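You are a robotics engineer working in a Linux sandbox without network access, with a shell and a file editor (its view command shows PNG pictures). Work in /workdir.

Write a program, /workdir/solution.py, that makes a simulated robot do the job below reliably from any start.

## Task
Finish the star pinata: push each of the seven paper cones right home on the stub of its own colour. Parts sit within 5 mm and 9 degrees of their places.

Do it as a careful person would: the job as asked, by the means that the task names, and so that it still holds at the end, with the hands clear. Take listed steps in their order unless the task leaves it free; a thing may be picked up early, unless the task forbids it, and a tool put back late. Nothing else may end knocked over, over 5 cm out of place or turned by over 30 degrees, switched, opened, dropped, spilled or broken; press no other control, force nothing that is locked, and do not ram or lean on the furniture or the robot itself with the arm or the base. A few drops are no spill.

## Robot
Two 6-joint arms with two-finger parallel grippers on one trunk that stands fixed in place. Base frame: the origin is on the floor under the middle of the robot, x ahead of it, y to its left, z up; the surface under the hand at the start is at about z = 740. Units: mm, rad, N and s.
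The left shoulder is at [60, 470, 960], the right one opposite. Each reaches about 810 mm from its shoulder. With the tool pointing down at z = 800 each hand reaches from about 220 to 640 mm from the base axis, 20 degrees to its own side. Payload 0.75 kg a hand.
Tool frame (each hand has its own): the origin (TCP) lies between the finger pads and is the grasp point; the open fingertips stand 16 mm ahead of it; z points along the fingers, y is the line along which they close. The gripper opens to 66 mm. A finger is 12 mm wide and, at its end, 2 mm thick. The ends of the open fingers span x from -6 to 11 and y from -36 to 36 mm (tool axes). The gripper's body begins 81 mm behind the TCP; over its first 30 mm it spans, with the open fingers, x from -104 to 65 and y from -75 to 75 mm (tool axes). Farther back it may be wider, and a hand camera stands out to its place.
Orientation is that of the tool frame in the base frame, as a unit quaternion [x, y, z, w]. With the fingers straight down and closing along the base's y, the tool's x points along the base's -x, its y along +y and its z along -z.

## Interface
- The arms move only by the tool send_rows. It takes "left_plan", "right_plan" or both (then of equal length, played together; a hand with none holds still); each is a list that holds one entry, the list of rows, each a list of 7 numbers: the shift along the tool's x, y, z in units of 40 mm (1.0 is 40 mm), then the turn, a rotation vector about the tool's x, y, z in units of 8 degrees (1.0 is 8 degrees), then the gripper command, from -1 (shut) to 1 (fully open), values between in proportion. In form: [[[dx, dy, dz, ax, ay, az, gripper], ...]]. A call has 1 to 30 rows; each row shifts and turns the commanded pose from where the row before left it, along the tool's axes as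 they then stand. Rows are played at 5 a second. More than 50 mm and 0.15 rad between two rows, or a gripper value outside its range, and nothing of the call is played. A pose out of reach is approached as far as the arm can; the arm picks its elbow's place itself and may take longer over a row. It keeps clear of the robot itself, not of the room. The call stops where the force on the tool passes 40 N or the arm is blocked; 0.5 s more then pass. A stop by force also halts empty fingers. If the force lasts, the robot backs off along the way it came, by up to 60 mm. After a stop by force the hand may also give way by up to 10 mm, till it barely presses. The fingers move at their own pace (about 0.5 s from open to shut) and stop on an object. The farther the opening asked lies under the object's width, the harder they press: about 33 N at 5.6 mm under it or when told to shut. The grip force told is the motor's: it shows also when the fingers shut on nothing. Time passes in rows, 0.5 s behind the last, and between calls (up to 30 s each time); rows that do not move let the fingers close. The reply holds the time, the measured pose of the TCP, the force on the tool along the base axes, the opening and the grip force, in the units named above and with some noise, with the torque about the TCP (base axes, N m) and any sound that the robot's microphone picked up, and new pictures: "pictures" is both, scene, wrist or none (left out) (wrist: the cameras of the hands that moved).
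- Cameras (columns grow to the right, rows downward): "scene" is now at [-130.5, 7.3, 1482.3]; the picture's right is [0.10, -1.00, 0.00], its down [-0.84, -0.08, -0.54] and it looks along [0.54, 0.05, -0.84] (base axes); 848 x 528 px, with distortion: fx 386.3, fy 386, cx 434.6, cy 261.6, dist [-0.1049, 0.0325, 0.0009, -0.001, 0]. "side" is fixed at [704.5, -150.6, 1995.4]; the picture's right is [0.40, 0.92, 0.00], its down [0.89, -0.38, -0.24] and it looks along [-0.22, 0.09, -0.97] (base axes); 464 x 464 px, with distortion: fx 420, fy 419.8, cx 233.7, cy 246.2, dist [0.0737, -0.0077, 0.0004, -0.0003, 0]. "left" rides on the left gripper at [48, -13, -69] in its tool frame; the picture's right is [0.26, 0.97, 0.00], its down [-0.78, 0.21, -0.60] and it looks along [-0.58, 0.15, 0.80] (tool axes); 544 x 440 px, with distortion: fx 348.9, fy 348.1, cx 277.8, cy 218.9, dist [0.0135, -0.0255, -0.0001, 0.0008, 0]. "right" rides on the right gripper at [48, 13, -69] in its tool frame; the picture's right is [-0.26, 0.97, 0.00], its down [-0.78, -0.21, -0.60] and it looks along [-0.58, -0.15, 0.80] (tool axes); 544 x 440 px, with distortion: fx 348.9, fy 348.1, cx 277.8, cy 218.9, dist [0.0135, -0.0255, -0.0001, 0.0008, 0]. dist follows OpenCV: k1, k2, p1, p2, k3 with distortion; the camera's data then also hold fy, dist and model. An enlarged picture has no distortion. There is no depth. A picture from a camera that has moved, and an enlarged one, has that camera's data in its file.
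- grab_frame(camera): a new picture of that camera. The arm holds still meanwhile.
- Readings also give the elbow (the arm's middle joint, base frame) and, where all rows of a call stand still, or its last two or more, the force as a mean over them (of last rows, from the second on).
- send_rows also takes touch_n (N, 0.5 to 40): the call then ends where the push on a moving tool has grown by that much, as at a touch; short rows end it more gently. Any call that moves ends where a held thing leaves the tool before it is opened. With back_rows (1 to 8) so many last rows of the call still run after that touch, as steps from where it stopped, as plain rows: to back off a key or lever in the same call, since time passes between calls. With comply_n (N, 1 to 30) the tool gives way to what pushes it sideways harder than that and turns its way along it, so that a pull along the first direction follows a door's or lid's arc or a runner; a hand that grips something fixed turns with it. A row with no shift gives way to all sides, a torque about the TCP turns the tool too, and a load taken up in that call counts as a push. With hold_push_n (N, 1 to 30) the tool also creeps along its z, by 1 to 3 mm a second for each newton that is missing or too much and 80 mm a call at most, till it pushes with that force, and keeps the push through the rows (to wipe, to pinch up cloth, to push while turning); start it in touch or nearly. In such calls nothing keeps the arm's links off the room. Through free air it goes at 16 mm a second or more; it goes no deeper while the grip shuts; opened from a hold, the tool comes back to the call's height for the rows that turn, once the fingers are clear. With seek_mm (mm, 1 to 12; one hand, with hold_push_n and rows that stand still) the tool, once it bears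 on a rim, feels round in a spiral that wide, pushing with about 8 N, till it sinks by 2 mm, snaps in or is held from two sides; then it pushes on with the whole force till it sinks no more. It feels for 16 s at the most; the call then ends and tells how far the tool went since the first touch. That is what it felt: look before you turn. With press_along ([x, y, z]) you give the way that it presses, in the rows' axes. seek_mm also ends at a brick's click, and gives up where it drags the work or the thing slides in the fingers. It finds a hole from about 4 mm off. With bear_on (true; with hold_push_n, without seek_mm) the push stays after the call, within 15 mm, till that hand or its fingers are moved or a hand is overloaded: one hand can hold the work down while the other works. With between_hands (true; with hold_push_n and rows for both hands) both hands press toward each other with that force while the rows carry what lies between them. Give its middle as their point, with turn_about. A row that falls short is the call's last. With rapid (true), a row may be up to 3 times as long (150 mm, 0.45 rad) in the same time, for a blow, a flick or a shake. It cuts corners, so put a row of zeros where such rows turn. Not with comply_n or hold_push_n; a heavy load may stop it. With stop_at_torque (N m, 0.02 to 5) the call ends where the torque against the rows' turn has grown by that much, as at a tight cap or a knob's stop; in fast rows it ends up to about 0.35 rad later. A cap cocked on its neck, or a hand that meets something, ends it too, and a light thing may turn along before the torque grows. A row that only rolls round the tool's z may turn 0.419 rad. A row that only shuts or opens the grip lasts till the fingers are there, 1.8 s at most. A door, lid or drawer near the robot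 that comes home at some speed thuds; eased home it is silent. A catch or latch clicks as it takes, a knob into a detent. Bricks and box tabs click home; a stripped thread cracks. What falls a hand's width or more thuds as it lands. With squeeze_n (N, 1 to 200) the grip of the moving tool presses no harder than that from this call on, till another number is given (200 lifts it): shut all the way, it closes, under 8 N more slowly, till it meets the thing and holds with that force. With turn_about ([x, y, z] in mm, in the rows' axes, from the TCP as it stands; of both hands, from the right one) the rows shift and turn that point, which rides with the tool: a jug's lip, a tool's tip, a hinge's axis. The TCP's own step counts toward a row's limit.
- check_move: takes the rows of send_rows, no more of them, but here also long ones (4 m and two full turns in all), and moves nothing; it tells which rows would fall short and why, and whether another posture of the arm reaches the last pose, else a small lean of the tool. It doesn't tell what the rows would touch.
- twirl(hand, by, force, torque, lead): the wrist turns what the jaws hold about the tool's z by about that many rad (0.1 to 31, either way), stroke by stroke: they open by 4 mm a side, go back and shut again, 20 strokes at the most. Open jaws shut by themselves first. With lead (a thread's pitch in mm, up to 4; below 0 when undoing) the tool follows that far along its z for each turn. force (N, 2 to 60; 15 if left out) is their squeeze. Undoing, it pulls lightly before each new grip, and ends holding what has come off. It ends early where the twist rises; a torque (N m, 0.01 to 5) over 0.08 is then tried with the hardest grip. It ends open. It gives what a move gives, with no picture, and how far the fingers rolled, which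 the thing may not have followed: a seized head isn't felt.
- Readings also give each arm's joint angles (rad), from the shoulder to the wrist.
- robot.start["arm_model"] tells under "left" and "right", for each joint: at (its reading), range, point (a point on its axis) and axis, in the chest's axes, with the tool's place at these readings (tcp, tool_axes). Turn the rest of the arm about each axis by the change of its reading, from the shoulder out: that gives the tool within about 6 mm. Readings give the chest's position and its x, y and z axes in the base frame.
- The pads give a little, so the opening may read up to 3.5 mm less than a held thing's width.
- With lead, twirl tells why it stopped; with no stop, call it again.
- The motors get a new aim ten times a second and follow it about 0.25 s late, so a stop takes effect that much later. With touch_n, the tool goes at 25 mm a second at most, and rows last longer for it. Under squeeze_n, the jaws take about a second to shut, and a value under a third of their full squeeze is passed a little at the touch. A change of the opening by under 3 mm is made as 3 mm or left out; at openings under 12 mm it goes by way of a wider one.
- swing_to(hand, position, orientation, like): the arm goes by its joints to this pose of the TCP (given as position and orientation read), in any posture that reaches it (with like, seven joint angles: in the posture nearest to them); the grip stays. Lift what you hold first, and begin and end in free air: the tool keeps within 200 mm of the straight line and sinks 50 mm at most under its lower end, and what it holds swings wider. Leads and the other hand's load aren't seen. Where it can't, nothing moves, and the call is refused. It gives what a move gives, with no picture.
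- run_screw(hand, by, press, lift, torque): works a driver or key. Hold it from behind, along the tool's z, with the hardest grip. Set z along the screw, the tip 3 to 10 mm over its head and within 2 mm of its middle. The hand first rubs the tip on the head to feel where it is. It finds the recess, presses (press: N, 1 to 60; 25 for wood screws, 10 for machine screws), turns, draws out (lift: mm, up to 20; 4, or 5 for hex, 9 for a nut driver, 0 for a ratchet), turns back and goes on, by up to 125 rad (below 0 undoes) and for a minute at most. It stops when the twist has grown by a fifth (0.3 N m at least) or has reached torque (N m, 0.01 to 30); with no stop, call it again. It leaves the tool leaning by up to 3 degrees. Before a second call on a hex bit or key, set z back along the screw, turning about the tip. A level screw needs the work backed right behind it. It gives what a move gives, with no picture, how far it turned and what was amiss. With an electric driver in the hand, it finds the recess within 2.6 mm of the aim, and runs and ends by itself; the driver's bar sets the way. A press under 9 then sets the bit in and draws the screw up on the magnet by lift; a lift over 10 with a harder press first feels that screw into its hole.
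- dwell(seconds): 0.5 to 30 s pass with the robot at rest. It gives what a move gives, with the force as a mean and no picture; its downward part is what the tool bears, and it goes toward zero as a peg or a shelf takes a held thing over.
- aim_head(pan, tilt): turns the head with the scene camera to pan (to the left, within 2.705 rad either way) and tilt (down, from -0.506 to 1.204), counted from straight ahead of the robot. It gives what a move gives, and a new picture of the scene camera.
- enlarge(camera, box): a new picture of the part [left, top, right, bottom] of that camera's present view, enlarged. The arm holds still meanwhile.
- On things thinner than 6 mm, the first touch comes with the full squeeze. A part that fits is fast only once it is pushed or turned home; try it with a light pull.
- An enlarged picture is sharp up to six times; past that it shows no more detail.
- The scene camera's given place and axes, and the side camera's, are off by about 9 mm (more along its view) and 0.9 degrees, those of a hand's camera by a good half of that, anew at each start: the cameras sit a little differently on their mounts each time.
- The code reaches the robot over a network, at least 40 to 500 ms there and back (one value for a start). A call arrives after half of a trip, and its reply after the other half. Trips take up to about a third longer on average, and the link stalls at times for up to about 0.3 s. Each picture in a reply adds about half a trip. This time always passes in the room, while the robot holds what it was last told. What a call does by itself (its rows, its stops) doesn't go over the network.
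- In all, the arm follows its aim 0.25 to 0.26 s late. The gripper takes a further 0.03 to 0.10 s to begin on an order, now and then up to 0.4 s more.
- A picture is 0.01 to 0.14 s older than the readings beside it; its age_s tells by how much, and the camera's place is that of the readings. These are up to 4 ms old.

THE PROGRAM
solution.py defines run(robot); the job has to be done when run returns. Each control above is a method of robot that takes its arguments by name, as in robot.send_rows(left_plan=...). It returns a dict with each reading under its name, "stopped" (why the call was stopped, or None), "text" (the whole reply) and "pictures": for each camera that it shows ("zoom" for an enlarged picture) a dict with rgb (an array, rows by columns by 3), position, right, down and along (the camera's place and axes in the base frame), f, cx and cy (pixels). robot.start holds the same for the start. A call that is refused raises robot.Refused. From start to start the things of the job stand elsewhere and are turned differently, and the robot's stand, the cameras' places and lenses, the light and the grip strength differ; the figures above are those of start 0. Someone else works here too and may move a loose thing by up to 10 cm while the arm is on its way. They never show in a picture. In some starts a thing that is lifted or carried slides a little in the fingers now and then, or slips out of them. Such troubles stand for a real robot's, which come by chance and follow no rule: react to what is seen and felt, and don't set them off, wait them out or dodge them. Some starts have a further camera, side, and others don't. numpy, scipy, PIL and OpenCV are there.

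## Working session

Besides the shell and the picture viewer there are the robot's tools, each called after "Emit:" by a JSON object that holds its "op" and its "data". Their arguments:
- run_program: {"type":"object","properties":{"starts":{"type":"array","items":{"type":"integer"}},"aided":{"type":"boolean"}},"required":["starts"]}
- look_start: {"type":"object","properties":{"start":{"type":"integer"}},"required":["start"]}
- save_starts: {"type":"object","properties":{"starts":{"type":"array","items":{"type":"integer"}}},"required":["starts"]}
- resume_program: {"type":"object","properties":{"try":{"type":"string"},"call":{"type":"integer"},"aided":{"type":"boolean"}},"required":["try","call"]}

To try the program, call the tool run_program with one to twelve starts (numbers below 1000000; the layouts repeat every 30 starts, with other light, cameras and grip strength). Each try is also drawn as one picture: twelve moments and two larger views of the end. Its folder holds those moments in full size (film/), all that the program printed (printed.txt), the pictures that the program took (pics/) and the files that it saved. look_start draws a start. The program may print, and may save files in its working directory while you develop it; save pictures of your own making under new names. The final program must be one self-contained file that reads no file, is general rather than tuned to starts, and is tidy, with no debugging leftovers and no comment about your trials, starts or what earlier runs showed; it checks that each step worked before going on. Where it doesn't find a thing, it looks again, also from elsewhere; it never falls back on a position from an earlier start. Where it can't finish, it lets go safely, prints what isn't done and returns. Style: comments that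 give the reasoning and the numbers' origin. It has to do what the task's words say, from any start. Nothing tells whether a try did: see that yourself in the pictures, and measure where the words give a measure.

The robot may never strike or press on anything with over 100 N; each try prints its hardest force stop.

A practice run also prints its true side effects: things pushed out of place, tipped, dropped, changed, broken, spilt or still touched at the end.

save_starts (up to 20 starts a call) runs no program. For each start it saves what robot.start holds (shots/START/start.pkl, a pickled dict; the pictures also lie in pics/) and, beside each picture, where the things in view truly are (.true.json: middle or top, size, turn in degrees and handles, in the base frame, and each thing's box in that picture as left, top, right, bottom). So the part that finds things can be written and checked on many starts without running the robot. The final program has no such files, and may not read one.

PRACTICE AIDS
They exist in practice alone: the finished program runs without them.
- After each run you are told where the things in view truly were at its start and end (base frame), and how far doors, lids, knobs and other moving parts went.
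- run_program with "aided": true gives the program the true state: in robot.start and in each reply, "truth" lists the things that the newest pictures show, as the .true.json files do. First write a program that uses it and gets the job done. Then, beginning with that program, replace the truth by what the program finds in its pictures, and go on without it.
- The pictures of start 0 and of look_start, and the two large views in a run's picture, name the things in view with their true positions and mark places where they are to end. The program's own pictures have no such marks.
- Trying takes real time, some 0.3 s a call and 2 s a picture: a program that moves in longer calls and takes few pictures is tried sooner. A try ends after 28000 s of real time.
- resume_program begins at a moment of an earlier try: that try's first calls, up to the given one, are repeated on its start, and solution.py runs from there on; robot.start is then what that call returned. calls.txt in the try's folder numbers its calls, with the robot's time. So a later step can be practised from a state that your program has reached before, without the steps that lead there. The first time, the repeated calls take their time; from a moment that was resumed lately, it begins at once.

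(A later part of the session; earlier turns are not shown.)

```bash
cd /workdir; cat src/p2_see.py
```

```text
# ------------------------------------------------------------------------------------------------
# Seeing
# ------------------------------------------------------------------------------------------------
def likeness(rgb, colour):
    """How much each pixel looks like a paper, from 0 to 1."""
    hsv = cv2.cvtColor(np.ascontiguousarray(rgb, np.float32) / 255, cv2.COLOR_RGB2HSV)
    hues, saturations = PAPERS[colour][:4], PAPERS[colour][4:]
    return (np.interp(hsv[..., 0], hues, [0, 1, 1, 0], period=360)
            * np.interp(hsv[..., 1], saturations, [0, 1]) * np.interp(hsv[..., 2], [0.06, 0.12], [0, 1]))


def given_camera(picture):
    axes = np.stack([picture["right"], picture["down"], picture["along"]], 1)
    return pose(Rotation.from_matrix(axes).as_matrix(), picture["position"])


def on_round(place, radius, angles):
    place, radius, angles = np.broadcast_arrays(place, radius, angles)
    return np.stack([radius * np.cos(angles), radius * np.sin(angles), place], -1)


class View:
    """A picture together with the pose that its camera is believed to have."""

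    def __init__(self, picture, camera):
        self.rgb = picture["rgb"].astype(np.float32)
        self.size = np.array(self.rgb.shape[1::-1])
        self.camera = camera
        self.eye = camera[:3, 3]
        self.focal = np.array([picture["f"], picture.get("fy", picture["f"])], float)
        self.middle = np.array([picture["cx"], picture["cy"]], float)
        self.dist = np.asarray(picture.get("dist", np.zeros(5)), float)
        self._papers = {}

    def within(self, frame):
        """The same view, with all places counted in another frame."""
        view = copy(self)
        view.camera = inv(frame) @ self.camera
        view.eye = view.camera[:3, 3]
        return view

    def paper(self, colour):
        if colour not in self._papers:
            self._papers[colour] = likeness(self.rgb, colour)
        return self._papers[colour]

    def depth(self, points):
        return (points - self.eye) @ self.camera[:3, 2]

    def scale(self, points):
        """Pixels per mm at these points."""
        return self.focal[0] / np.maximum(self.depth(points), 10)

    def project(self, points):
        local = (points - self.eye) @ self.camera[:3, :3]
        # The lens formula folds back far outside the picture, hence the clip.
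        flat = np.clip(local[..., :2] / np.maximum(local[..., 2:], 10), -1.6, 1.6)
        x, y = flat[..., 0], flat[..., 1]
        k1, k2, p1, p2 = self.dist[:4]
        r2 = x * x + y * y
        gain = 1 + k1 * r2 + k2 * r2 * r2
        bent = np.stack([x * gain + 2 * p1 * x * y + p2 * (r2 + 2 * x * x),
                         y * gain + 2 * p2 * x * y + p1 * (r2 + 2 * y * y)], -1)
        return bent * self.focal + self.middle

    def on_level(self, pixels, height):
        """Where the rays through these pixels meet a level plane."""
        flat = (np.asarray(pixels, float).reshape(-1, 1, 2) - self.middle) / self.focal
        flat = cv2.undistortPoints(flat, np.eye(3), self.dist)[:, 0]
        rays = np.c_[flat, np.ones(len(flat))] @ self.camera[:3, :3].T
        return self.eye + rays * ((height - self.eye[2]) / np.minimum(rays[:, 2], -0.02))[:, None]

    def inside(self, pixels, border=0):
        return ((pixels >= border) & (pixels <= self.size - 1 - border)).all(-1)

    def lookup(self, image, pixels):
        """An image's values at these pixels, 0 outside of it."""
        at = np.clip(np.round(pixels).astype(int), 0, self.size - 1)
        return image[at[..., 1], at[..., 0]] * self.inside(pixels)

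    def cover(self, solids, margin=0.0):
        """The pixels covered by some convex solids, each grown by a margin (mm)."""
        mask = np.zeros(self.rgb.shape[:2], np.uint8)
        for points in solids:
            if self.depth(points).max() > 10:
                hull = cv2.convexHull(np.round(self.project(points)).astype(np.int32))
                cv2.fillConvexPoly(mask, hull, 1)
                if margin:
                    cv2.polylines(mask, [hull], True, 1, int(2 * margin * self.scale(points).min()) + 1)
        return mask


def round_solid(frame, profile):
    return carry(frame, np.vstack([on_round(s, r, np.arange(20) * np.pi / 10) for s, r in profile]))


def cone_solids(*cones):
    return [round_solid(cone, profile) for cone in cones for profile in (CONE_PROFILE, TASSEL_PROFILE)]


def ball_solids(ball):
    return [round_solid(ball, BALL_PROFILE)] + [
        round_solid(ball @ stub_frame(colour), profile)
        for colour in ORDER for profile in (STUB_PROFILE, ROSETTE_PROFILE)]


def ball_shape(covered=()):
    """The ball's outline as (frame, colour, outline); stubs under a cone are left out."""
    shape = [(stub_frame(c), c, ROSETTE_OUTLINE) for c in ORDER]
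    return shape + [(stub_frame(c), c, STUB_OUTLINE) for c in ORDER if c not in covered]


def cone_shape(colour, on_stub=False):
    """A cone's outline. Its mouth does not show against a stub of the same paper."""
    return [(pose(), colour, CONE_OUTLINE)] + ([] if on_stub else [(pose(), colour, MOUTH_OUTLINE)])


def outline_points(outline, colour, eye):
    """The outline of a round part as seen from an eye, all in the part's frame.

    Yields points, their tangents, the ways out of the paper, the paper and its roughness.
    """
    for s0, r0, s1, r1, count, rough in outline.get("sides", ()):
        # A wall's edge lies where the line of sight grazes it.
        graze = (r0 - (r0 - r1) / (s1 - s0) * (eye[2] - s0)) / max(np.hypot(*eye[:2]), 1e-6)
        if abs(graze) < 0.95:
            angles = np.arctan2(eye[1], eye[0]) + np.repeat([-1, 1], count) * np.arccos(graze)
            share = np.tile((np.arange(count) + 0.5) / count, 2)[:, None]
            low, high = on_round(s0, r0, angles), on_round(s1, r1, angles)
            yield low + share * (high - low), high - low, on_round(0, 1, angles), colour, rough
    angles = np.arange(53) * 2 * np.pi / 53
    tangents = on_round(0, 1, angles + np.pi / 2)
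    for s, r, before, after, rough in outline.get("rims", ()):
        # A rim is part of the outline where just one of its two faces is turned to the eye.
        points = on_round(s, r, angles)
        faces = [on_round(np.sin(a * DEG), np.cos(a * DEG), angles) for a in (before, after)]
        seen = (faces[0] * (eye - points)).sum(1) * (faces[1] * (eye - points)).sum(1) < 0
        yield points[seen], tangents[seen], (faces[0] + faces[1])[seen], colour, rough
    gold = "gold on yellow" if colour == "yellow" else "gold"
    for s, r, way in outline.get("marks", ()):
        points = on_round(s, r, angles)
        seen = (on_round(0, 1, angles) * unit(eye - points)).sum(1) > 0.3
        yield points[seen], tangents[seen], np.tile(way * UP, (seen.sum(), 1)), gold, 0.1


def find_edges(view, pixels, normals, colour, reach):
    """How far along each normal a paper ends (px), and whether such an end was found."""
    steps = np.arange(-reach - 6, reach + 7.0)
    lines = pixels[:, None] + normals[:, None] * steps[:, None]
    sideways = normals[:, None, ::-1] * [-1.5, 1.5]
    strips = sum(cv2.remap(view.rgb, (lines + k * sideways).astype(np.float32), None,
                           cv2.INTER_LINEAR, borderMode=cv2.BORDER_REPLICATE) for k in (-1, 0, 1)) / 3
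    # The hue tells which edge is meant: paper for five pixels, then none for five.
    total = np.pad(np.cumsum(likeness(strips, colour), 1), ((0, 0), (1, 0)))
    i = np.arange(6, 2 * reach + 7)
    fall = (total[:, i] - total[:, i - 5] - total[:, i + 6] + total[:, i + 1]) / 5
    best = np.argmax(np.minimum(fall, 0.4) + 0.2 * fall - 0.12 * np.abs(steps[i]) / reach, 1)
    rows = np.arange(len(best))
    found = fall[rows, best] > 0.16
    # The edge itself lies where the colours of both sides mix half and half, whatever the blur.
    offset = steps[best + 6]
    for _ in range(2):
        at = np.clip(np.round(offset + reach + 6).astype(int), 4, 2 * reach + 8)
        window = strips[rows[:, None], at[:, None] + np.arange(-4, 5)]
        outer = window[:, -2:].mean(1, keepdims=True)
        contrast = window[:, :2].mean(1, keepdims=True) - outer
        power = (contrast ** 2).sum(2) + 1e-6
        mix = np.clip(((window[:, 2:7] - outer) * contrast).sum(2) / power, -0.1, 1.1)
        offset = steps[at] - 2.5 + mix.sum(1)
    found &= (power[:, 0] > 8 ** 2) & view.inside(pixels + normals * offset[:, None], 4)
    return offset, found


def match_outline(view, shape, body, reach, hidden, ball):
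    """Pairs a body's outline with the picture's edges.

    Gives the points, their normals in the picture, the offsets to the edges, which of these were
    found, and how far off each may fairly be (px). Points under the mask `hidden` or behind the
    ball are left out.
    """
    groups = {}
    for frame, colour, outline in shape:
        frame = body @ frame
        eye = carry(inv(frame), view.eye[None])[0]
        for points, tangents, outward, paper, rough in outline_points(outline, colour, eye):
            groups.setdefault(paper, []).append(np.c_[
                carry(frame, points), tangents @ frame[:3, :3].T, outward @ frame[:3, :3].T,
                np.full(len(points), rough)])
    out = [np.zeros((0, 8))]
    for paper, group in groups.items():
        group = np.vstack(group)
        pixels = view.project(group[:, :3])
        keep = view.inside(pixels, 5) & (view.depth(group[:, :3]) > 20)
        if hidden is not None:
            keep &= view.lookup(hidden, pixels) == 0
        if ball is not None:
            sight, to_ball = unit(view.eye - group[:, :3]), ball[:3, 3] - group[:, :3]
            keep &= (((sight * to_ball).sum(1) < 0)
                     | (np.linalg.norm(np.cross(sight, to_ball), axis=1) > BALL_RADIUS))
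        if not keep.any():
            continue
        points, tangents, outward, rough = np.split(group[keep], [3, 6, 9], 1)
        pixels = pixels[keep]
        normals = unit((view.project(points + 0.01 * tangents) - pixels)[:, ::-1] * [-1, 1] + 1e-12)
        flip = ((view.project(points + 0.01 * outward) - pixels) * normals).sum(1) < 0
        normals[flip] *= -1
        offset, found = find_edges(view, pixels, normals, paper, reach)
        out.append(np.c_[points, normals, offset, found, np.hypot(0.6, rough[:, 0] * view.scale(points))])
    out = np.vstack(out)
    return out[:, :3], out[:, 3:5], out[:, 5], out[:, 6] > 0, out[:, 7]


def fit_outline(view, shape, guess, doubt, search, hidden=None, ball=None, start=None):
    """Moves a body until its outline lies on the picture's edges.

    `doubt` is how far the guess may be off (x, y, z in mm, three turns in degrees), `search` how
    far to look for edges at first (mm). `ball` is what may stand in front; "self" if the body is
    the ball. Gives the pose and the share of the outline that fits.
    """
    body = guess if start is None else start
    doubt = np.asarray(doubt, float) * [1, 1, 1, DEG, DEG, DEG]
    reach = float(np.clip(search * view.scale(body[:3, 3]), 4, 60))
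    reaches = [int(reach)] + [int(r) for r in reach * 0.65 ** np.arange(8) if r > 4] + [4, 3]
    share = 0.0
    for reach in reaches:
        points, normals, offset, found, noise = match_outline(
            view, shape, body, reach, hidden, body if isinstance(ball, str) else ball)
        if found.sum() < 10:
            return body, 0.0
        count = len(found)
        points, normals, offset, noise = points[found], normals[found], offset[found], noise[found]
        moves = np.concatenate([np.broadcast_to(np.eye(3)[:, None], (3,) + points.shape),
                                np.cross(np.eye(3)[:, None], points - body[:3, 3]) / 100])
        slopes = ((view.project(points + 0.01 * moves) - view.project(points)) * normals).sum(2).T
        slopes *= [100, 100, 100, 1e4, 1e4, 1e4]
        step, slack = np.zeros(6), np.hypot(noise, (reach - 3) / 4)
        for _ in range(6):
            # Cauchy weights; neighbouring samples err alike, so each counts as a quarter.
            miss = offset - slopes @ step
            weights = 0.25 / (slack ** 2 + miss ** 2 / 2)
            step = np.linalg.solve((slopes.T * weights) @ slopes + np.diag(doubt ** -2),
                                   (slopes.T * weights) @ offset + twist(body, guess) / doubt ** 2)
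        body = twisted(body, step)
        share = (np.abs(offset - slopes @ step) < 2.5 * noise).sum() / max(count, 30)
    return body, float(share)


def search_ball(view):
    """The place and turn on the table at which the seven colours fit the picture best."""
    x, y = np.mgrid[200:850:8.0, -650:650:8.0].reshape(2, -1)
    yaws = np.arange(0, 360, 7.5) * DEG
    score = 0
    for colour in ORDER:
        image = cv2.GaussianBlur(view.paper(colour), (0, 0), 6 * view.focal[0] / np.linalg.norm(
            view.eye - view.on_level([view.middle], BALL_Z)[0]).clip(200, 900))
        stubs = about(2, yaws) @ stub_frame(colour)[:3, 2] * 84
        points = np.c_[x, y, np.full(len(x), BALL_Z)][:, None] + stubs
        score = score + view.lookup(image, view.project(points))
    place, yaw = np.unravel_index(np.argmax(score), score.shape)
    return ball_pose(x[place], y[place], yaws[yaw]), float(score.max())


def upright(cone):
    return cone[2, 2] > 0.7


def resting_cone(place, heading=None):
    """A cone on the table with its mouth at this place: upright, or lying with this heading."""
    if heading is None:
        return pose(place=[*place[:2], TABLE])
    return pose(about(2, heading) @ about(1, 90 * DEG + LYING_DIP), [*place[:2], TABLE + 22.5])


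def search_cone(view, colour, hidden):
    """Resting cones that explain patches of their colour, as (overlap, pose), the best first."""
    free = 1 - hidden
    # The closing bridges the gold band.
    scale = view.scale(view.on_level(view.size * [[0.5, 0.25], [0.5, 0.75]], TABLE)).max()
    bridge = int(5 * scale) * 2 + 3
    mask = cv2.morphologyEx(free * (view.paper(colour) > 0.65), cv2.MORPH_CLOSE, np.ones((bridge, bridge)))
    _, labels, stats, middles = cv2.connectedComponentsWithStats(mask)
    areas, places = stats[:, cv2.CC_STAT_AREA], view.on_level(middles, TABLE + 30)
    # A cone's silhouette covers 1600 to 3200 square mm; a part of it may be hidden.
    size = areas / view.scale(places) ** 2
    likely = (size > 250) & (size < 7000) & (np.abs(places[:, :2] - [550, 0]) < [400, 800]).all(1)
    found = []
    for label in [k for k in np.argsort(np.abs(np.log(size / 2500))) if k and likely[k]][:4]:
        patch = (labels == label).astype(np.uint8)
        options = []
        for heading in [None, *np.arange(0, 360, 15) * DEG]:
            cone = resting_cone([0, 0], heading)
            middle = (cone @ along(36))[:3, 3]           # of the silhouette, roughly
            aim = view.on_level([middles[label]], middle[2])[0]
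            for _ in range(3):
                cone = shifted(cone, aim - middle)
                model = view.cover(cone_solids(cone)) & free
                x, y, width, height = cv2.boundingRect(model)
                rows, columns = np.nonzero(model[y:y + height, x:x + width])
                if not len(rows):
                    break
                middle = view.on_level([[x + columns.mean(), y + rows.mean()]], middle[2])[0]
            both = cv2.countNonZero(patch & model)
            options.append((both / (areas[label] + len(rows) - both), cone))
        found += [options[0], max(options[1:], key=lambda option: option[0])]
    return sorted((option for option in found if option[0] > 0.3), key=lambda option: -option[0])


def find_cone(view, colour, hidden):
    """The cone of this colour on the table, or None.

    An upright cone has much the same silhouette as one that lies pointing away; the outline with
    the gold band tells them apart.
    """
    fits = [fit_outline(view, cone_shape(colour), guess, [15, 15, 6, 1.5, 1.5, 12], 10, hidden)
            for _, guess in search_cone(view, colour, hidden)[:4]]
    cone, share = max(fits, key=lambda fit: fit[1] + 0.05 * upright(fit[0]), default=(None, 0))
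    if share < 0.35:
        return None
    rest = resting_cone(cone[:3, 3], None if upright(cone) else np.arctan2(cone[1, 2], cone[0, 2]))
    # The line of sight is surer than the distance along it.
    return shifted(rest, view.on_level([view.project(cone[:3, 3])], rest[2, 3])[0] - rest[:3, 3])


def find_seated(view, ball, colour, hidden):
    """Whether a cone shows on its stub, and its pose in the stub's frame if that can be told."""
    view = view.within(ball @ stub_frame(colour))
    beyond = np.outer(np.arange(STUB_TIP + 12, SEAT + 98, 4), UP)
    # A cone hangs down a little on a side stub, and by more if it is only part way on.
    shows = max(view.lookup(view.paper(colour), view.project(beyond + [droop, 0, 0])).mean()
                for droop in (0, 6, 14))
    if shows < 0.3:
        return False, None
    cone, share = max((fit_outline(view, cone_shape(colour, True), along(SEAT), [1, 1, 12, 4, 4, 1], 7,
                                   hidden, pose(), along(SEAT + gap)) for gap in (0, 12, 24)),
                      key=lambda fit: fit[1])
    return True, with_y_toward(cone, [0, 1, 0]) if share > 0.4 else None


def search_leaflet(view, hidden):
    """The leaflet as a box (pose, half sizes), or None; it is 420 wide, 265 high and leans back."""
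    hsv = cv2.cvtColor(view.rgb / 255, cv2.COLOR_RGB2HSV)
    white = ((hsv[..., 1] < 0.25) & (hsv[..., 2] > 0.42)).astype(np.uint8)
    white = cv2.morphologyEx(white * (1 - hidden), cv2.MORPH_CLOSE, np.ones((5, 5)))
    contours, _ = cv2.findContours(white, cv2.RETR_EXTERNAL, cv2.CHAIN_APPROX_SIMPLE)
    for contour in sorted(contours, key=cv2.contourArea, reverse=True)[:4]:
        corners = view.on_level(cv2.approxPolyDP(cv2.convexHull(contour), 3, True), TABLE)
        edges = [(a, b) for a, b in zip(corners, np.roll(corners, 1, 0))
                 if 250 < abs(a[1] - b[1]) < 520 and abs(a[0] - b[0]) < 200]
        if not edges:
            continue
        a, b = min(edges, key=lambda edge: edge[0][0] + edge[1][0])
        middle = (a + b) / 2
        if 400 < middle[0] < 1100 and abs(middle[1]) < 750:
            back = np.arctan((a[0] - b[0]) / (b[1] - a[1]))
            front = pose(about(2, back) @ about(1, 20 * DEG), middle)
            half = np.array([90, max(210, 420 - np.linalg.norm(a - b) / 2), 145])
            return front @ pose(place=[half[0], 0, half[2]]), half
    return None


OPEN = 66.0
# The outline of an open finger in the tool's frame (the other one is its mirror image).
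FINGER = np.array([[16.4, 46.8, -20.0], [8.8, 32.2, 16.0], [-1.6, 32.5, 14.5], [-8.5, 33.0, -20.0]])


def finger_solids(hand, gap):
    roots = FINGER[[0, 3]] + 0.8 * (FINGER[[0, 3]] - FINGER[[1, 2]])
    finger = np.vstack([FINGER, roots]) + [0, (gap - OPEN) / 2, 0]
    return [carry(hand, finger * [1, side, 1]) for side in (-1, 1)]


def search_camera_shift(pictures, mount):
    """How far a hand camera sits from its given place, told by where its dark fingers show."""
    points, tangents = [], []
    for side in (-1, 1):
        corners = FINGER * [1, side, 1]
        for a, b, count in zip(corners, corners[1:], (10, 4, 10)):
            points += [a + (b - a) * (k + 1) / (count + 1) for k in range(count)]
            tangents += [side * (a - b)] * count
    points, tangents = np.array(points), np.array(tangents)
    view = View(pictures[0], mount)
    brightness = np.mean([np.log(p["rgb"].max(2) + 10.0) for p in pictures], 0)
    shift = np.zeros(3)
    # The mount is off by about 3 mm across the view and 6 mm along it: search 4 times as far.
    for span, count, blur in ((13.0, 19, 3.0), (1.5, 11, 1.0)):
        grid = np.linspace(-span, span, count)
        shifts = shift + np.stack(np.meshgrid(grid, grid, 2 * grid), -1).reshape(-1, 3) @ mount[:3, :3].T
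        pixels = view.project(points - shifts[:, None])
        normals = unit(view.project(points + 0.001 * tangents - shifts[:, None]) - pixels)
        normals = normals[..., ::-1] * [1, -1] * (blur + 0.7)
        image = cv2.GaussianBlur(brightness, (0, 0), blur)
        outer, inner = (map_coordinates(image, (pixels + k * normals).T[::-1], order=1, mode="nearest")
                        for k in (1, -1))
        shift = shifts[np.argmax(np.tanh((outer - inner) / 0.6).mean(0))]
    return shift
```

```bash
cd /workdir; cat src/p3_arm.py
```

```text
# ------------------------------------------------------------------------------------------------
# The arms. Lengths and joint ranges are those of the robot's arm model; at zero readings an arm
# points straight up, and its joints turn about z, y, y, z, y, z.
# ------------------------------------------------------------------------------------------------
UPPER_ARM = np.array([59.6, 0.0, 300.0])
FOREARM = 300.0
HAND = 199.7
CRANK = np.arctan2(UPPER_ARM[0], UPPER_ARM[2])
LOWEST = np.array([-3.054, -1.815, 0.035, -3.054, -1.833, -3.054])
HIGHEST = np.array([3.054, 1.222, 3.107, 3.054, 2.199, 3.054])
FRICTION = np.array([0.12, 0.55, 0.33, 0.15, 0.2, 0.2]) * DEG   # the least that each joint trails by

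# How far the joints' zeros, and an arm's base as the scene camera sees it, may fairly be off.
ERROR_SCALE = np.r_[np.full(6, 2 * DEG), np.full(3, 8.0), np.full(3, 0.7 * DEG)]
SIGHTING_NOISE = np.array([2, 2, 2, 0.7 * DEG, 0.7 * DEG, DEG])


def links(joints):
    """The elbow, the wrist and the tool's pose, counted from the shoulder."""
    q = np.moveaxis(joints, -1, 0)
    upper = about(2, q[0]) @ about(1, q[1])
    fore = upper @ about(1, q[2])
    tool = fore @ about(2, q[3]) @ about(1, q[4]) @ about(2, q[5])
    elbow = upper @ UPPER_ARM
    wrist = elbow + fore[..., 2] * FOREARM
    return elbow, wrist, pose(tool, wrist + tool[..., 2] * HAND)


def postures(tool):
    """Both sets of joints that reach a pose; out of reach, the elbow comes out straight."""
    x, y, z = np.moveaxis(tool[..., :3, 3] - HAND * tool[..., :3, 2], -1, 0)
    upper = np.linalg.norm(UPPER_ARM)
    bend = np.arccos(np.clip((x * x + y * y + z * z - upper ** 2 - FOREARM ** 2)
                             / (2 * upper * FOREARM), -1, 1))
    waist = np.arctan2(y, x)
    shoulder = (np.arctan2(np.hypot(x, y), z) - CRANK
                - np.arctan2(FOREARM * np.sin(bend), upper + FOREARM * np.cos(bend)))
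    elbow = bend + CRANK
    r = np.swapaxes(about(2, waist) @ about(1, shoulder + elbow), -1, -2) @ tool[..., :3, :3]
    roll, spin = np.arctan2(r[..., 1, 2], r[..., 0, 2]), np.arctan2(r[..., 2, 1], -r[..., 2, 0])
    pitch = np.arccos(np.clip(r[..., 2, 2], -1, 1))
    return np.stack([np.stack([waist, shoulder, elbow, roll, pitch, spin], -1),
                     np.stack([waist, shoulder, elbow, wrap(roll + np.pi), -pitch, wrap(spin + np.pi)], -1)])


def nearest(options, joints):
    return options[np.argmin(np.abs(options - joints).sum(-1))]


def between(start, end, count):
    """Even steps from one pose to another, without the first and with the last."""
    return twisted(start, np.outer(np.arange(1, count + 1) / count, twist(start, end)))


def eased_steps(start, end):
    """Rows' worth of joints from one set to another, slower at both ends so that nothing is jolted."""
    if np.allclose(start, end):
        return []
    shares = np.linspace(0, 1, 200)
    tools = links(start + shares[:, None] * (end - start))[2]
    steps = twist(tools[:-1], tools[1:])
    # A row may move by 50 mm and 0.15 rad; 32 and 0.12 leave room for the bias.
    turns = np.maximum(np.linalg.norm(steps[:, 3:], axis=1), np.abs(end - start).max() / len(steps))
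    rows = np.maximum(np.linalg.norm(steps[:, :3], axis=1) / 32, turns / 0.12)
    done = np.cumsum(rows) - rows
    rows /= np.clip((np.minimum(done, rows.sum() - done) + 0.7) / 2.5, 0, 1)
    done = np.r_[0, np.cumsum(rows)]
    marks = np.linspace(0, done[-1], int(done[-1]) + 2)[1:]
    return list(start + np.interp(marks, done, shares)[:, None] * (end - start))


class Link:
    """The line to the robot; it keeps the latest reply."""

    def __init__(self, robot):
        self.robot = robot
        self.reply = robot.start

    def call(self, control, **arguments):
        try:
            reply = getattr(self.robot, control)(**arguments)
        except self.robot.Refused as refusal:
            raise Trouble(f"{control} was refused: {refusal}") from None
        self.reply = {**self.reply, **reply}
        return reply

    def picture(self, camera):
        return self.call("grab_frame", camera=camera)["pictures"][camera]


class Arm:
    """One arm. "Joints" are readings; a "hand" is the pose that the tool is believed to have."""

    def __init__(self, link, name):
        self.link, self.name = link, name
        self.side = 1 if name == "left" else -1
        # The left arm counts its three rolling joints the other way round.
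        self.signs = np.where([1, 0, 0, 1, 0, 1], -self.side, 1)
        start = link.robot.start
        place = np.add(start["chest position"], start["arm_model"][name]["point"][1])
        self.shoulder = pose(place=place)
        self.mount = inv(self.reading) @ given_camera(start["pictures"][name])
        self.errors = np.zeros(12)
        self.sightings, self.borne_out = [], 0
        self.rest = nearest(self.postures(pose(about(1, np.pi), [360, 560 * self.side, 1100])), [0, 0, 1.5, 0, 1.5, 0])
        self.opening = OPEN
        self.held = None                 # a held cone's pose in the tool's frame
        self.way_out = None              # where to go first, in a straight line, from among things
        self.resume()

    def resume(self):
        """Goes on from where the arm stands, as after a stop."""
        self.aim = self.reading
        self.goal = self.joints
        self.bias = np.zeros(6)
        self.slack = np.zeros(6)

    def read(self, what):
        return self.link.reply[f"{self.name}_{what}"]

    @property
    def reading(self):
        return pose(Rotation.from_quat(self.read("orientation")).as_matrix(), self.read("position"))

    @property
    def joints(self):
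        told = np.delete(self.read("joint angles"), 2) * self.signs
        if abs(told[4]) < 0.1:
            return told
        return nearest(postures(inv(self.shoulder) @ self.reading), told)

    def frames(self, joints, errors=None):
        """The elbow, the wrist and the hand in the room."""
        errors = self.errors if errors is None else errors
        base = twisted(self.shoulder, errors[6:])
        elbow, wrist, tool = links(joints + errors[:6])
        return elbow @ base[:3, :3].T + base[:3, 3], wrist @ base[:3, :3].T + base[:3, 3], base @ tool

    @property
    def hand(self):
        return self.frames(self.joints)[2]

    def postures(self, hands):
        return postures(inv(twisted(self.shoulder, self.errors[6:])) @ hands) - self.errors[:6]

    def look(self):
        self.play([self.goal], pictures="wrist")
        return View(self.link.reply["pictures"][self.name], self.hand @ self.mount)

    def learn(self, seen, known):
        """Notes where the ball shows and where it is known to be; gives the first as it now seems."""
        offset = inv(self.hand) @ seen
        self.sightings.append((self.joints, offset, known))
        self.refit()
        return self.hand @ offset

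    def review(self, stayed):
        """Keeps the latest sightings only if a survey has found the ball still in its place."""
        if not stayed and self.borne_out < len(self.sightings):
            del self.sightings[self.borne_out:]
            self.refit()
        self.borne_out = len(self.sightings)

    def refit(self):
        """Fits the arm's errors so that the ball shows to its camera where it is known to be."""
        if not self.sightings:
            self.errors = np.zeros(12)
            return
        joints, offsets, places = (np.array(column) for column in zip(*self.sightings))

        def misses(scaled):
            miss = twist(places, self.frames(joints, scaled * ERROR_SCALE)[2] @ offsets) / SIGHTING_NOISE
            # A sighting that fits badly as a whole loses its weight.
            miss /= (1 + (miss ** 2).sum(1, keepdims=True) / 25) ** 0.25
            return np.r_[miss.ravel(), scaled]
        self.errors = least_squares(misses, self.errors / ERROR_SCALE).x * ERROR_SCALE

    def take_up(self, step):
        """A joint that turns back stays put until its aim has crossed the friction: lead by that."""
        self.slack = np.clip(self.slack + 3 * step, -FRICTION, FRICTION)
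        return self.slack

    def play(self, path, **options):
        """Plays one row for each set of joints."""
        for first in range(0, len(path), 30):
            part = np.asarray(path[first:first + 30])
            leads = [self.take_up(step) for step in np.diff(np.vstack([self.goal, part]), axis=0)]
            aims = self.shoulder @ links(part + leads + self.bias)[2]
            steps = inv(np.concatenate([self.aim[None], aims[:-1]])) @ aims
            rows = np.c_[steps[:, :3, 3] / 40, turn_vector(steps[:, :3, :3]) / (8 * DEG),
                         np.full(len(steps), 2 * self.opening / OPEN - 1)]
            reply = self.link.call("send_rows", **{f"{self.name}_plan": [rows.tolist()]}, **options)
            self.aim, self.goal = aims[-1], part[-1]
            if reply["stopped"]:
                self.resume()
                raise Trouble(f"the {self.name} arm was stopped: {reply['stopped']}")

    def swing(self, joints):
        """Has the robot itself turn the joints to these angles."""
        self.aim, self.goal = self.shoulder @ links(joints + self.bias)[2], joints
        try:
            reply = self.link.call(
                "swing_to", hand=self.name, position=self.aim[:3, 3].tolist(),
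                orientation=Rotation.from_matrix(self.aim[:3, :3]).as_quat().tolist(),
                like=np.insert(joints * self.signs, 2, 0).tolist())
            if reply["stopped"]:
                raise Trouble(f"the {self.name} arm was stopped: {reply['stopped']}")
        except Trouble:
            self.resume()
            raise

    def follow(self, corners):
        """Goes through these sets of joints."""
        path = []
        for start, end in zip([self.goal] + list(corners), corners):
            if start[4] * end[4] < 0:
                # Rows are poses, and those of a straight wrist do not tell how the forearm is
                # rolled. So the wrist is swung over, from 0.3 rad on one side to 0.3 on the other.
                shares = (np.abs(start[4]) + np.array([-0.3, 0.3])) / np.abs(end[4] - start[4])
                before, after = start + shares.clip(0, 1)[:, None] * (end - start)
                self.play(path + eased_steps(start, before))
                self.swing(after)
                path, start = [], after
            path += eased_steps(start, end)
        self.play(path)
        if np.abs(self.joints - self.goal).max() > 0.3:
            self.resume()
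            raise Trouble(f"the {self.name} arm has not come to the posture that was planned")

    def line(self, hands, stride=10.0):
        """Goes through these poses on straight lines, at `stride` mm a row at most."""
        path, joints = [], self.goal
        for start, end in zip([self.frames(joints)[2]] + list(hands), hands):
            step = twist(start, end)
            count = int(max(np.linalg.norm(step[:3]), 160 * np.linalg.norm(step[3:])) / stride) + 1
            for hand in between(start, end, count):
                joints = nearest(self.postures(hand), joints)
                path.append(joints)
        self.play(path)

    def correct(self, wanted):
        """The soft joints come to rest short of where they are wanted; aiming farther makes that up."""
        miss = wanted - self.joints
        self.take_up(miss)
        self.bias = np.clip(self.bias + 0.7 * miss, -5 * DEG, 5 * DEG)

    def settle(self, hand, within, stride=10.0):
        """Goes straight to a pose and corrects until it is within so many mm."""
        self.line([hand], stride)
        place, spent = self.hand, 0.0
        for _ in range(6):
            miss = distance(self.hand, hand)
            if miss < within:
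                break
            # Friction holds a joint for a few mm of its aim. What holds for 25 is in the way.
            if distance(self.hand, place) > 0.3 * miss:
                place, spent = self.hand, 0.0
            if spent > 25:
                self.resume()
                raise Trouble(f"something is in the {self.name} arm's way")
            spent += 0.7 * miss
            self.correct(self.goal)
            self.line([hand])

    def creep(self, hand, way, give):
        """Goes to a pose in steps of 4 mm, each steered back to the line along the given way.

        Stops where the hand is held back by more than `give` mm, and tells whether it was.
        """
        start = self.frames(self.goal)[2]
        for aim in between(start, hand, int(distance(start, hand) / 4) + 1):
            self.line([aim], 3)
            lag = (aim - self.hand)[:3, 3] @ way
            if lag > give:
                return True
            level = shifted(hand, ((self.hand - hand)[:3, 3] @ way) * way)
            self.correct(nearest(self.postures(level), self.goal))
        return False

    def grip(self, opening, **options):
        """Sets the fingers and waits for them; gives the gap that they reach."""
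        self.opening = opening
        self.play([self.goal] * 4, **options)
        return self.read("finger_gap")
```

```bash
cd /workdir; cat src/p4_plan.py
```

```text
# ------------------------------------------------------------------------------------------------
# Room to move. Arms and things are strings of beads: rows of x, y, z and radius.
# ------------------------------------------------------------------------------------------------
# One finger (y counts from its pad), then the gripper's rail, its two cameras and its motor.
FINGER_BEADS = np.array([[3.5, 1, 10, 7], [3.5, 4, -5, 9], [3.5, 6, -22, 13], [-6.5, 9, -42, 12],
                         [13.5, 9, -42, 12], [-12.5, 11, -64, 13], [19.5, 11, -64, 13]])
GRIPPER_BEADS = np.array([[0, y, -100, 31] for y in (-54, -18, 18, 54)] + [
    [-79, 0, -107, 28], [-45, 0, -120, 20], [53, -10, -77, 17], [53, 10, -77, 17],
    [0, 0, -140, 35], [0, 0, -175, 34], [0, 0, -200, 36]])
CONE_BEADS = np.array([[0, 0, s, r] for s, r in
                       ((11, 24), (32, 21), (55, 16), (75, 11), (93, 8), (112, 12))])
CORE_BEAD = np.array([[0, 0, 0, 70]])
STUB_BEAD = np.array([[0, 0, 86, 19]])
FOOT_BEADS = np.array([[*about(2, k * 45 * DEG)[:2, 0] * 48, -108, 20] for k in range(8)])
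BASE_BEADS = np.array([[60, y, 880, 70] for y in (-470, 470)])
LEVERS = np.array([450, 450, 400, 150, 200, 120])       # the length that each joint swings
# The gap at a cone's mouth that the head lets pass. A side cone that is home sinks by 4 degrees
# about the lower edge of its mouth, which leaves 1.7 mm; the head's measure is good to 2 mm.
HOME = 4.2
DECK_EDGE, DECK_TOP = 178.0, 833.0      # the platform that the arms are mounted on


def placed(frame, beads):
    points = carry(frame, beads[:, :3])
    return np.concatenate([points, np.broadcast_to(beads[:, 3:], points.shape[:-1] + (1,))], -1)


def held_beads(arm):
    return None if arm.held is None else placed(arm.held, CONE_BEADS)


def arm_beads(arm, joints, opening, load=None):
    """`load` are the beads of a held thing, in the tool's frame."""
    elbow, wrist, hand = arm.frames(joints)
    finger = FINGER_BEADS + [0, opening / 2, 0, 0]
    beads = [finger, finger * [1, -1, 1, 1], GRIPPER_BEADS] + ([] if load is None else [load])
    shoulder = arm.shoulder[:3, 3]
    limbs = np.stack([shoulder + (elbow - shoulder) * k for k in (0.6, 0.8)]
                     + [elbow + (wrist - elbow) * k / 6 for k in range(6)], -2)
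    limbs = np.concatenate([limbs, np.full(limbs.shape[:-1] + (1,), 42.0)], -1)
    return np.concatenate([placed(hand, np.vstack(beads)), limbs], -2)


class Room:
    """What has to be kept clear of."""

    def __init__(self, beads, leaflet):
        self.beads = np.vstack([BASE_BEADS] + beads)
        self.leaflet = leaflet

    def clearance(self, beads):
        """The least gap between each string of beads and all but the table (mm)."""
        points, radii = beads[..., :3], beads[..., 3]
        x, y, z = np.moveaxis(points, -1, 0)
        others = cdist(points.reshape(-1, 3), self.beads[:, :3]) - self.beads[:, 3]
        gaps = [others.min(1).reshape(radii.shape), np.maximum(x - DECK_EDGE, z - DECK_TOP),
                np.maximum(740 - np.abs(y), z - 1000)]      # other furniture stands at the sides
        if self.leaflet is not None:
            box, half = self.leaflet
            outside = np.maximum(np.abs((points - box[:3, 3]) @ box[:3, :3]) - half, 0)
            gaps.append(np.linalg.norm(outside, axis=-1))
        return (np.min(gaps, 0) - radii).min(-1)


def over_table(beads):
    return (beads[..., 2] - beads[..., 3]).min(-1) - TABLE


class Layout:
    """Where the things are believed to be."""

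    def __init__(self, ball=None, loose=(), seated=(), leaflet=None):
        self.ball = ball
        self.loose = dict(loose)         # cones on the table
        self.seated = dict(seated)       # cones on the ball, each in its stub's frame
        self.leaflet = leaflet

    def copy(self, ball=None):
        return Layout(self.ball if ball is None else ball, self.loose, self.seated, self.leaflet)

    def cone(self, colour):
        if colour in self.seated:
            return self.ball @ stub_frame(colour) @ self.seated[colour]
        return self.loose[colour]

    def pending(self):
        """The cones that are still to be put on or to be pushed home."""
        return [colour for colour in ORDER if colour in self.loose
                or colour in self.seated and self.seated[colour][2, 3] > SEAT + HOME]

    def point_solids(self, spare=None):
        return cone_solids(*(self.cone(colour) for colour in self.seated if colour != spare))

    def star_beads(self, spare=None):
        """The ball with its cones, in its own frame; without the stub that a hand works at."""
        beads = [FOOT_BEADS] + ([CORE_BEAD] if spare is None else [])
        for colour in ORDER:
            if colour != spare:
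                beads.append(placed(stub_frame(colour), STUB_BEAD) if colour not in self.seated else
                             placed(stub_frame(colour) @ self.seated[colour], CONE_BEADS))
        return np.vstack(beads)

    def room(self, cone=None, stub=None, star=True, more=()):
        """All things but the loose cone or the stub that a hand works at."""
        beads = [placed(c, CONE_BEADS) for colour, c in self.loose.items() if colour != cone]
        if star and self.ball is not None:
            beads.append(placed(self.ball, self.star_beads(stub)))
        return Room(beads + list(more), self.leaflet)


def reach_left(joints):
    """How far a posture is from the joints' limits and from a straight elbow, in mm's worth."""
    # The shoulder's limit bounds the reach over the table, so it is used almost to the end.
    spare = np.minimum(joints - LOWEST, HIGHEST - joints) * [100, 160, 100, 100, 100, 100] - [5, 0, 5, 5, 5, 5]
    return np.min([spare.min(-1),
                   60 * (joints[..., 2] - CRANK - 0.25), 100 * (2.05 - np.abs(joints[..., 4]))], 0)


def rate(arm, hands, room, opening=OPEN, load=None):
    """Marks ways of moving, each a series of nearby poses, in both postures of the wrist.

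    A pose's mark is its clearance or the reach left, whichever is less. Fine work is also kept
    away from a straight wrist, where small moves spin the forearm. Gives joints and marks.
    """
    joints = arm.postures(hands)
    marks = np.minimum(reach_left(joints), 100 * (np.abs(joints[..., 4]) - 0.1))
    marks[..., 1:][np.abs(np.diff(joints, axis=-2)).max(-1) > 0.7] = -99
    worth = np.minimum.accumulate(marks, -1) > 0
    marks[worth] = np.minimum(marks[worth], room.clearance(arm_beads(arm, joints[worth], opening, load)))
    return joints, marks


def route(arm, goal, room):
    """Corners of a short and roomy way for the joints, from where they are to a goal."""
    start, dice = arm.goal, np.random.default_rng(0)
    best = (np.inf, None)
    for attempt in range(400):
        # Corners lie near the straight way, with the shoulder raised; later ones stray farther.
        corners = start + np.sort(dice.uniform(-0.3, 1.3, 2)).clip(0, 1)[:, None] * (goal - start)
        if attempt:
            spread = np.array([0.2, 0.1, 0.25, 0.4, 0.4, 0.4]) * min(attempt / 60, 2)
            corners += dice.normal(size=(2, 6)) * spread
            corners[:, 1] -= dice.uniform(0, 0.6)
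            if reach_left(corners).min() < 0 or np.abs(corners[:, 4]).min() < 0.25:
                continue
        corners = np.array([start, *corners, goal] if attempt else [start, goal])
        path = np.vstack([np.linspace(a, b, int(np.linalg.norm((b - a) * LEVERS) / 15) + 2)
                          for a, b in zip(corners, corners[1:])])
        gone = np.r_[0, np.cumsum(np.linalg.norm(np.diff(path, axis=0) * LEVERS, axis=1))]
        beads = arm_beads(arm, path, arm.read("finger_gap"), held_beads(arm))
        gaps = np.minimum(room.clearance(beads), over_table(beads))
        # On its way an arm trails by up to 20 mm. Only near the ends may there be less room.
        wanted = np.minimum(np.minimum(gaps[0] + gone / 5, gaps[-1] + (gone[-1] - gone) / 5) - 3, 35)
        if not attempt and (gaps > wanted).all():
            return list(corners[1:])
        cost = gone[-1] + (np.maximum(40 - gaps, 0) ** 2).sum() / 2
        if (gaps > np.minimum(wanted, 15) - 3).all() and cost < best[0]:
            best = (cost, list(corners[1:]))
        if attempt >= 50 and best[1]:
            break
    if best[1] is None:
        raise Trouble(f"there is no free way for the {arm.name} arm")
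    return best[1]


# ------------------------------------------------------------------------------------------------
# Plans. A hand on a round thing is `frame @ grip`: the frame is the thing's, spun about its axis,
# and the hand leans in from the frame's -x side.
# ------------------------------------------------------------------------------------------------
def grip_at(place, slant, depth):
    """The fingers' middle plane (x = 3.5 in the tool's frame) through a place on the axis."""
    return along(place) @ pose(about(1, np.pi - slant * DEG)) @ pose(place=[-3.5, 0, -depth])


# On a cone's collar. At 47 degrees the tassel just clears the gripper's body and the hand's camera
# the table, and that camera looks past the cone's mouth at the stub. Over a lying cone the body
# needs 10 degrees more; the other slants serve only to lay it down in a better place.
CONE_GRIP = grip_at(16, 47, 4)
FAR_GRIP = grip_at(50, 62, 4)               # reaches 30 mm farther, to fetch a cone nearer
LYING_GRIPS = [grip_at(16, slant, 4) for slant in (57, 80, 100, 120, 138)]
BALL_GRIPS = [grip_at(91, lean, 0) for lean in (10, 25, 40, 55)]  # the fingertips just over the rosette
APPROACH = np.array([-55.0, 0.0, 30.0])     # from here the hand's camera sees the place of the grip
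LIFT = 150.0                                # a lifted cone clears the standing ones
STAND_OFF = 128.0                           # along a stub: its tip is in view, 27 mm from the cone
SLIDE_STEPS = 12                            # a ball's path has so many for the slide, then for the turn
GOOD, LEAST = 14.0, 3.0                     # marks that are wanted, and that will do at need

Plan = namedtuple("Plan", "mark arm frame grip joints")


def spun(frame, degrees):
    return frame @ pose(about(2, np.asarray(degrees) * DEG))


def drawn_back(frame, share):
    return frame @ pose(place=share * APPROACH)


def best_plan(arm, frames, grip, joints, marks):
    """Of ways that have room enough, the one with the least twisted wrist."""
    worst = marks.min(-1)
    liking = (np.minimum(worst, 24) + np.minimum(reach_left(joints).min(-1), 50) / 10
              - np.abs(joints[..., 0, 3]) - np.abs(joints[..., 0, 5]) / 2)
    wrist, way = np.unravel_index(np.argmax(np.where(worst > LEAST, liking + 99, worst)), worst.shape)
    return Plan(worst[wrist, way], arm, frames[way], grip, joints[wrist, way, 0])


def grips_for(cone):
    """The ways to hold a loose cone; with the first one it can be put on."""
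    return [CONE_GRIP, FAR_GRIP] if upright(cone) else LYING_GRIPS


def plan_take(arm, layout, colour, grip):
    """How to take a cone from the table and lift it; the same way serves to put it down."""
    cone = layout.loose[colour]
    if upright(cone):
        frames = spun(cone, np.arange(0, 360, 10))
    else:
        frames = with_y_toward(cone, np.cross(UP, cone[:3, 2]))[None]
    ways = ([drawn_back(frames, share) for share in (1, 0.5)]
            + [shifted(frames, share * LIFT * UP) for share in (0, 0.33, 0.67, 1)])
    return best_plan(arm, frames, grip, *rate(arm, np.stack(ways, 1) @ grip, layout.room(cone=colour),
                                              load=placed(inv(grip), CONE_BEADS)))


def plan_any_take(arms, layout, colour):
    return max((plan_take(arm, layout, colour, grip) for grip in grips_for(layout.loose[colour]) for arm in arms),
               key=lambda plan: min(plan.mark, GOOD))


def plan_leave(arm, layout, colour, grip, standing, spots):
    """Where to put down a held cone so that it is easy to take again, or None."""
    layout, shoulder = layout.copy(), arm.shoulder[:2, 3]
    others = [cone[:2, 3] for other, cone in layout.loose.items() if other != colour]
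    # 450 mm from the shoulder is the middle of the arm's range; the star's points reach out 190 mm.
    cost = (np.abs(np.linalg.norm(spots - shoulder, axis=1) - 450) / 3
            + np.maximum(330 - np.linalg.norm(spots - layout.ball[:2, 3], axis=1), 0)
            + np.maximum(150 - cdist(spots, np.reshape(others, (-1, 2))), 0).sum(1))
    plans = []
    for spot in spots[np.argsort(cost)[:120:3]]:
        toward = np.arctan2(*(shoulder - spot)[::-1])
        for heading in [None] if standing else toward + np.array([0, -35, 35, -70, 70]) * DEG:
            layout.loose[colour] = cone = resting_cone(spot, heading)
            if cdist((cone @ along(90))[None, :2, 3], spots).min() < 20:       # its tip, too, is over the table
                plan = plan_take(arm, layout, colour, grip)
                again = plan_take(arm, layout, colour, grips_for(cone)[0])
                plans.append(plan._replace(mark=min(plan.mark, again.mark)))
                if plans[-1].mark >= GOOD + 5:
                    return plans[-1]
    return max((plan for plan in plans if plan.mark >= LEAST), key=lambda plan: plan.mark, default=None)


def plan_shift(arms, layout, spots):
    """A cone that lies awkwardly, or is in such a one's way, and how to take it; or (None, None)."""
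    def mark(colour, without):
        rest = {other: cone for other, cone in layout.loose.items() if other != without}
        return plan_any_take(arms, Layout(loose=rest, leaflet=layout.leaflet), colour).mark

    awkward = [colour for colour, cone in layout.loose.items()
               if max(plan_take(arm, layout, colour, grips_for(cone)[0]).mark for arm in arms) < LEAST]
    in_the_way = [colour for colour in layout.loose if any(
        other != colour and min(mark(other, colour), GOOD) > mark(other, None) + 3 for other in awkward)]
    for colour in awkward + in_the_way:
        take = plan_any_take(arms, layout, colour)
        if take.mark >= LEAST and plan_leave(take.arm, layout, colour, take.grip, upright(layout.loose[colour]), spots):
            return colour, take
    return None, None


def plan_put(arm, layout, colour, grip=CONE_GRIP):
    """How to push a cone on its stub and leave it there. The frame is that of the seat."""
    spins = np.arange(0, 360, 10) if colour == TOP else np.arange(-70, 71, 10)
    frames = spun(layout.ball @ stub_frame(colour) @ along(SEAT), spins)
    ways = ([frames @ along(share * (STAND_OFF - SEAT)) for share in (1, 0.5, 0)]
            + [drawn_back(frames, share) for share in (0.5, 1)])
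    return best_plan(arm, frames, grip, *rate(arm, np.stack(ways, 1) @ grip, layout.room(colour, colour)))


def plan_cone(arms, layout, colour):
    """The best way to take a cone that also lets it be put on, or None."""
    plans = []
    for arm in arms:
        if colour in layout.seated:
            plans.append(plan_put(arm, layout, colour))
        elif distance(layout.loose[colour], arm.shoulder) < 840:
            put = plan_put(arm, layout, colour, grips_for(layout.loose[colour])[0])
            if put.mark >= LEAST:
                take = plan_take(arm, layout, colour, put.grip)
                plans.append(take._replace(mark=min(take.mark, put.mark)))
    return max((plan for plan in plans if plan.mark >= LEAST), key=lambda plan: plan.mark, default=None)


def next_cone(arms, layout):
    """The first cone in the leaflet's order that has room enough, else the one that has most."""
    pending = layout.pending()
    best = (None, None)
    for colour in pending:
        if colour == TOP and len(pending) > 1:
            continue
        plan = plan_cone(arms, layout, colour)
        if plan and plan.mark >= GOOD:
            return colour, plan
        if plan and (best[1] is None or plan.mark > best[1].mark):
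            best = (colour, plan)
    return best


def plan_look(arm, point, room, near):
    """Joints, close to the given ones, from which the hand's camera sees a point from a safe way off."""
    # The fingers hide the lower half of the picture, and a held cone all but its top quarter.
    angle, spans = (20, (240, 290, 340)) if arm.held is None else (11, (290, 340))
    sight = about(1, -angle * DEG) @ UP
    hands = np.array([
        pose(about(2, heading * DEG) @ about(1, (180 - lean) * DEG), point)
        @ pose(place=-arm.mount[:3, 3] - span * sight)
        for heading, lean, span in product(range(0, 360, 15), (0, 15, 30, 45), spans)])
    joints, marks = rate(arm, hands[:, None], room, load=held_beads(arm))
    joints, marks = joints.reshape(-1, 6), marks.ravel()
    # In passing, a wrist that is nearly straight does no harm, so only clearance has to be ample.
    gaps = room.clearance(arm_beads(arm, joints, OPEN, held_beads(arm)))
    liking = np.minimum(gaps, 55) + np.minimum(marks, 15) - np.linalg.norm((joints - near) * LEVERS, axis=1) / 12
    if marks.max() < LEAST:
        raise Trouble(f"the {arm.name} arm cannot look at {point.round()}")
    return joints[np.argmax(np.where(marks >= LEAST, liking, -np.inf))]


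def turn_to(start, end):
    return wrap(yaw_of(end) - yaw_of(start))


def ball_there(ball, target):
    return distance(ball, target) < 12 and abs(turn_to(ball, target)) < 5 * DEG


def plan_stroke(arms, layout, spots, target):
    """The grip on the top stub that brings the ball nearest to a target, or None.

    The ball is too heavy to be lifted, so it is slid and then turned. It slides upright only
    along the line on which the fingers close; any other way it pivots between them and tips.
    Gives the plan and the ball's poses on the way.
    """
    ball, around = layout.ball, layout.room(star=False)
    frames = spun(ball, np.arange(0, 360, 10))
    way = (target - ball)[:2, 3] * (distance(ball, target) > 12)
    closing = np.arctan2(frames[:, 1, 1], frames[:, 0, 1])
    headings = closing + np.clip(wrap(2 * (np.arctan2(*way[::-1]) - closing)) / 2, -10 * DEG, 10 * DEG)
    lines = about(2, headings)[:, None, :2, 0]
    slid, turned = np.clip(np.linspace(0, 2, 2 * SLIDE_STEPS + 1) - [[0], [1]], 0, 1)
    places = ball[:2, 3] + lines * (lines @ way)[..., None] * slid[:, None]
    yaws = yaw_of(ball) + turned * turn_to(ball, target)
    paths = ball_pose(places[..., 0], places[..., 1], yaws)
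    gaps = around.clearance(placed(paths, layout.star_beads()))
    on_table = cdist(places.reshape(-1, 2), np.vstack([spots, ball[:2, 3]])).min(1) < 25
    free = (gaps > min(GOOD, gaps[0, 0] - 1)) & on_table.reshape(gaps.shape)
    left = np.linalg.norm(places - target[:2, 3], axis=-1) + 30 * np.abs(yaws - yaws[-1])

    carried = paths @ (inv(ball) @ frames)[:, None]
    ways = np.concatenate([drawn_back(frames, 1)[:, None], drawn_back(frames, 0.5)[:, None], carried], 1)
    best = (left[0, 0] - 2, None)
    for arm, grip in product(arms, BALL_GRIPS):
        joints, marks = rate(arm, ways @ grip, around)
        # Wherever the stroke ends, the hand has to be able to draw back.
        leaving = rate(arm, drawn_back(carried, 1) @ grip, around)[1]
        marks[..., 2:] = np.minimum(marks[..., 2:], leaving) * free
        marks = np.minimum.accumulate(marks, -1)[..., 2:]
        costs = np.where(marks > 8, left + np.maximum(30 - marks, 0) / 20, np.inf)
        wrist, spin, end = np.unravel_index(np.argmin(costs), costs.shape)
        if costs[wrist, spin, end] < best[0]:
            plan = Plan(marks[wrist, spin, end], arm, frames[spin], grip, joints[wrist, spin, 0])
            best = (costs[wrist, spin, end], (plan, paths[spin, :end + 1]))
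    return best[1]


def arrives(arms, layout, spots, target):
    """Whether four strokes bring the ball to a target."""
    for _ in range(4):
        stroke = plan_stroke(arms, layout, spots, target)
        if stroke is None:
            break
        layout = layout.copy(stroke[1][-1])
        if ball_there(layout.ball, target):
            break
    return ball_there(layout.ball, target)


def worth(arms, layout, thorough):
    """What the cones are worth that can be put on, one after another, with the ball left as it is.

    A thorough count also gives a little for cones that can at least be taken up.
    """
    layout, total = layout.copy(), 0.0
    while True:
        colour, plan = next_cone(arms, layout)
        if plan is None:
            break
        total += 10 + 2 * min(plan.mark, GOOD + 3) + min(plan.mark, 24) / 2
        layout.loose.pop(colour, None)
        layout.seated[colour] = along(SEAT)
    if thorough:
        marks = np.array([plan_any_take(arms, layout, colour).mark for colour in layout.loose])
        total += np.minimum(marks[marks >= LEAST], GOOD + 3).sum()
    return total


def plan_ball(arms, layout, spots, thorough):
    """A pose for the ball that is worth the move, or None.

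    Cones sit loosely on their stubs, so the ball is best handled early and seldom.
    """
    here = layout.ball[:2, 3]
    feet = np.array([cone[:2, 3] for cone in layout.loose.values()]).reshape(-1, 2)
    around = layout.room(star=False)
    # Both arms reach best 370 mm ahead of the middle; the star's points reach out 190 mm.
    cost = np.linalg.norm(spots - [370, 0], axis=1) + np.maximum(190 - cdist(spots, feet), 0).sum(1)
    count, spacing = (18, 65) if thorough else (6, 45)
    places, tried = [here], [here]
    for spot in spots[np.argsort(cost)]:
        if len(places) < count and len(tried) < 3 * count and cdist([spot], tried).min() > spacing:
            target = ball_pose(*spot, yaw_of(layout.ball))
            if around.clearance(placed(target, layout.star_beads())) > GOOD + 4:
                tried.append(spot)
                if arrives(arms, layout, spots, target):
                    places.append(spot)
    staying = worth(arms, layout, thorough)
    options = []
    for place, yaw in product(places, np.arange(0, 360, 15) * DEG):
        target = ball_pose(*place, yaw)
        effort = abs(turn_to(layout.ball, target)) + 3 * (place is not here)
        if staying and not thorough:
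            effort += 5 + 2 * len(layout.seated)
        options.append((worth(arms, layout.copy(target), thorough) - effort - staying, target))
    for gain, target in sorted(options, key=lambda option: -option[0])[:20]:
        if gain > 0 and not ball_there(layout.ball, target) and arrives(arms, layout, spots, target):
            return target
    return None


def table_spots(layout):
    """Places known to be on the table: among the things as first seen, or a little behind them."""
    feet = np.array([cone[:2, 3] for cone in layout.loose.values()] + [layout.ball[:2, 3] + [-40, y] for y in (-40, 40)])
    borders = ConvexHull(np.vstack([feet, feet + [120, 0]])).equations
    grid = np.mgrid[290:700:20.0, -560:561:20.0].reshape(2, -1).T
    # The ball's foot is 30 mm wider all round than a cone.
    return grid[((grid - [30, 0]) @ borders[:, :2].T + borders[:, 2]).max(1) < 0]
```

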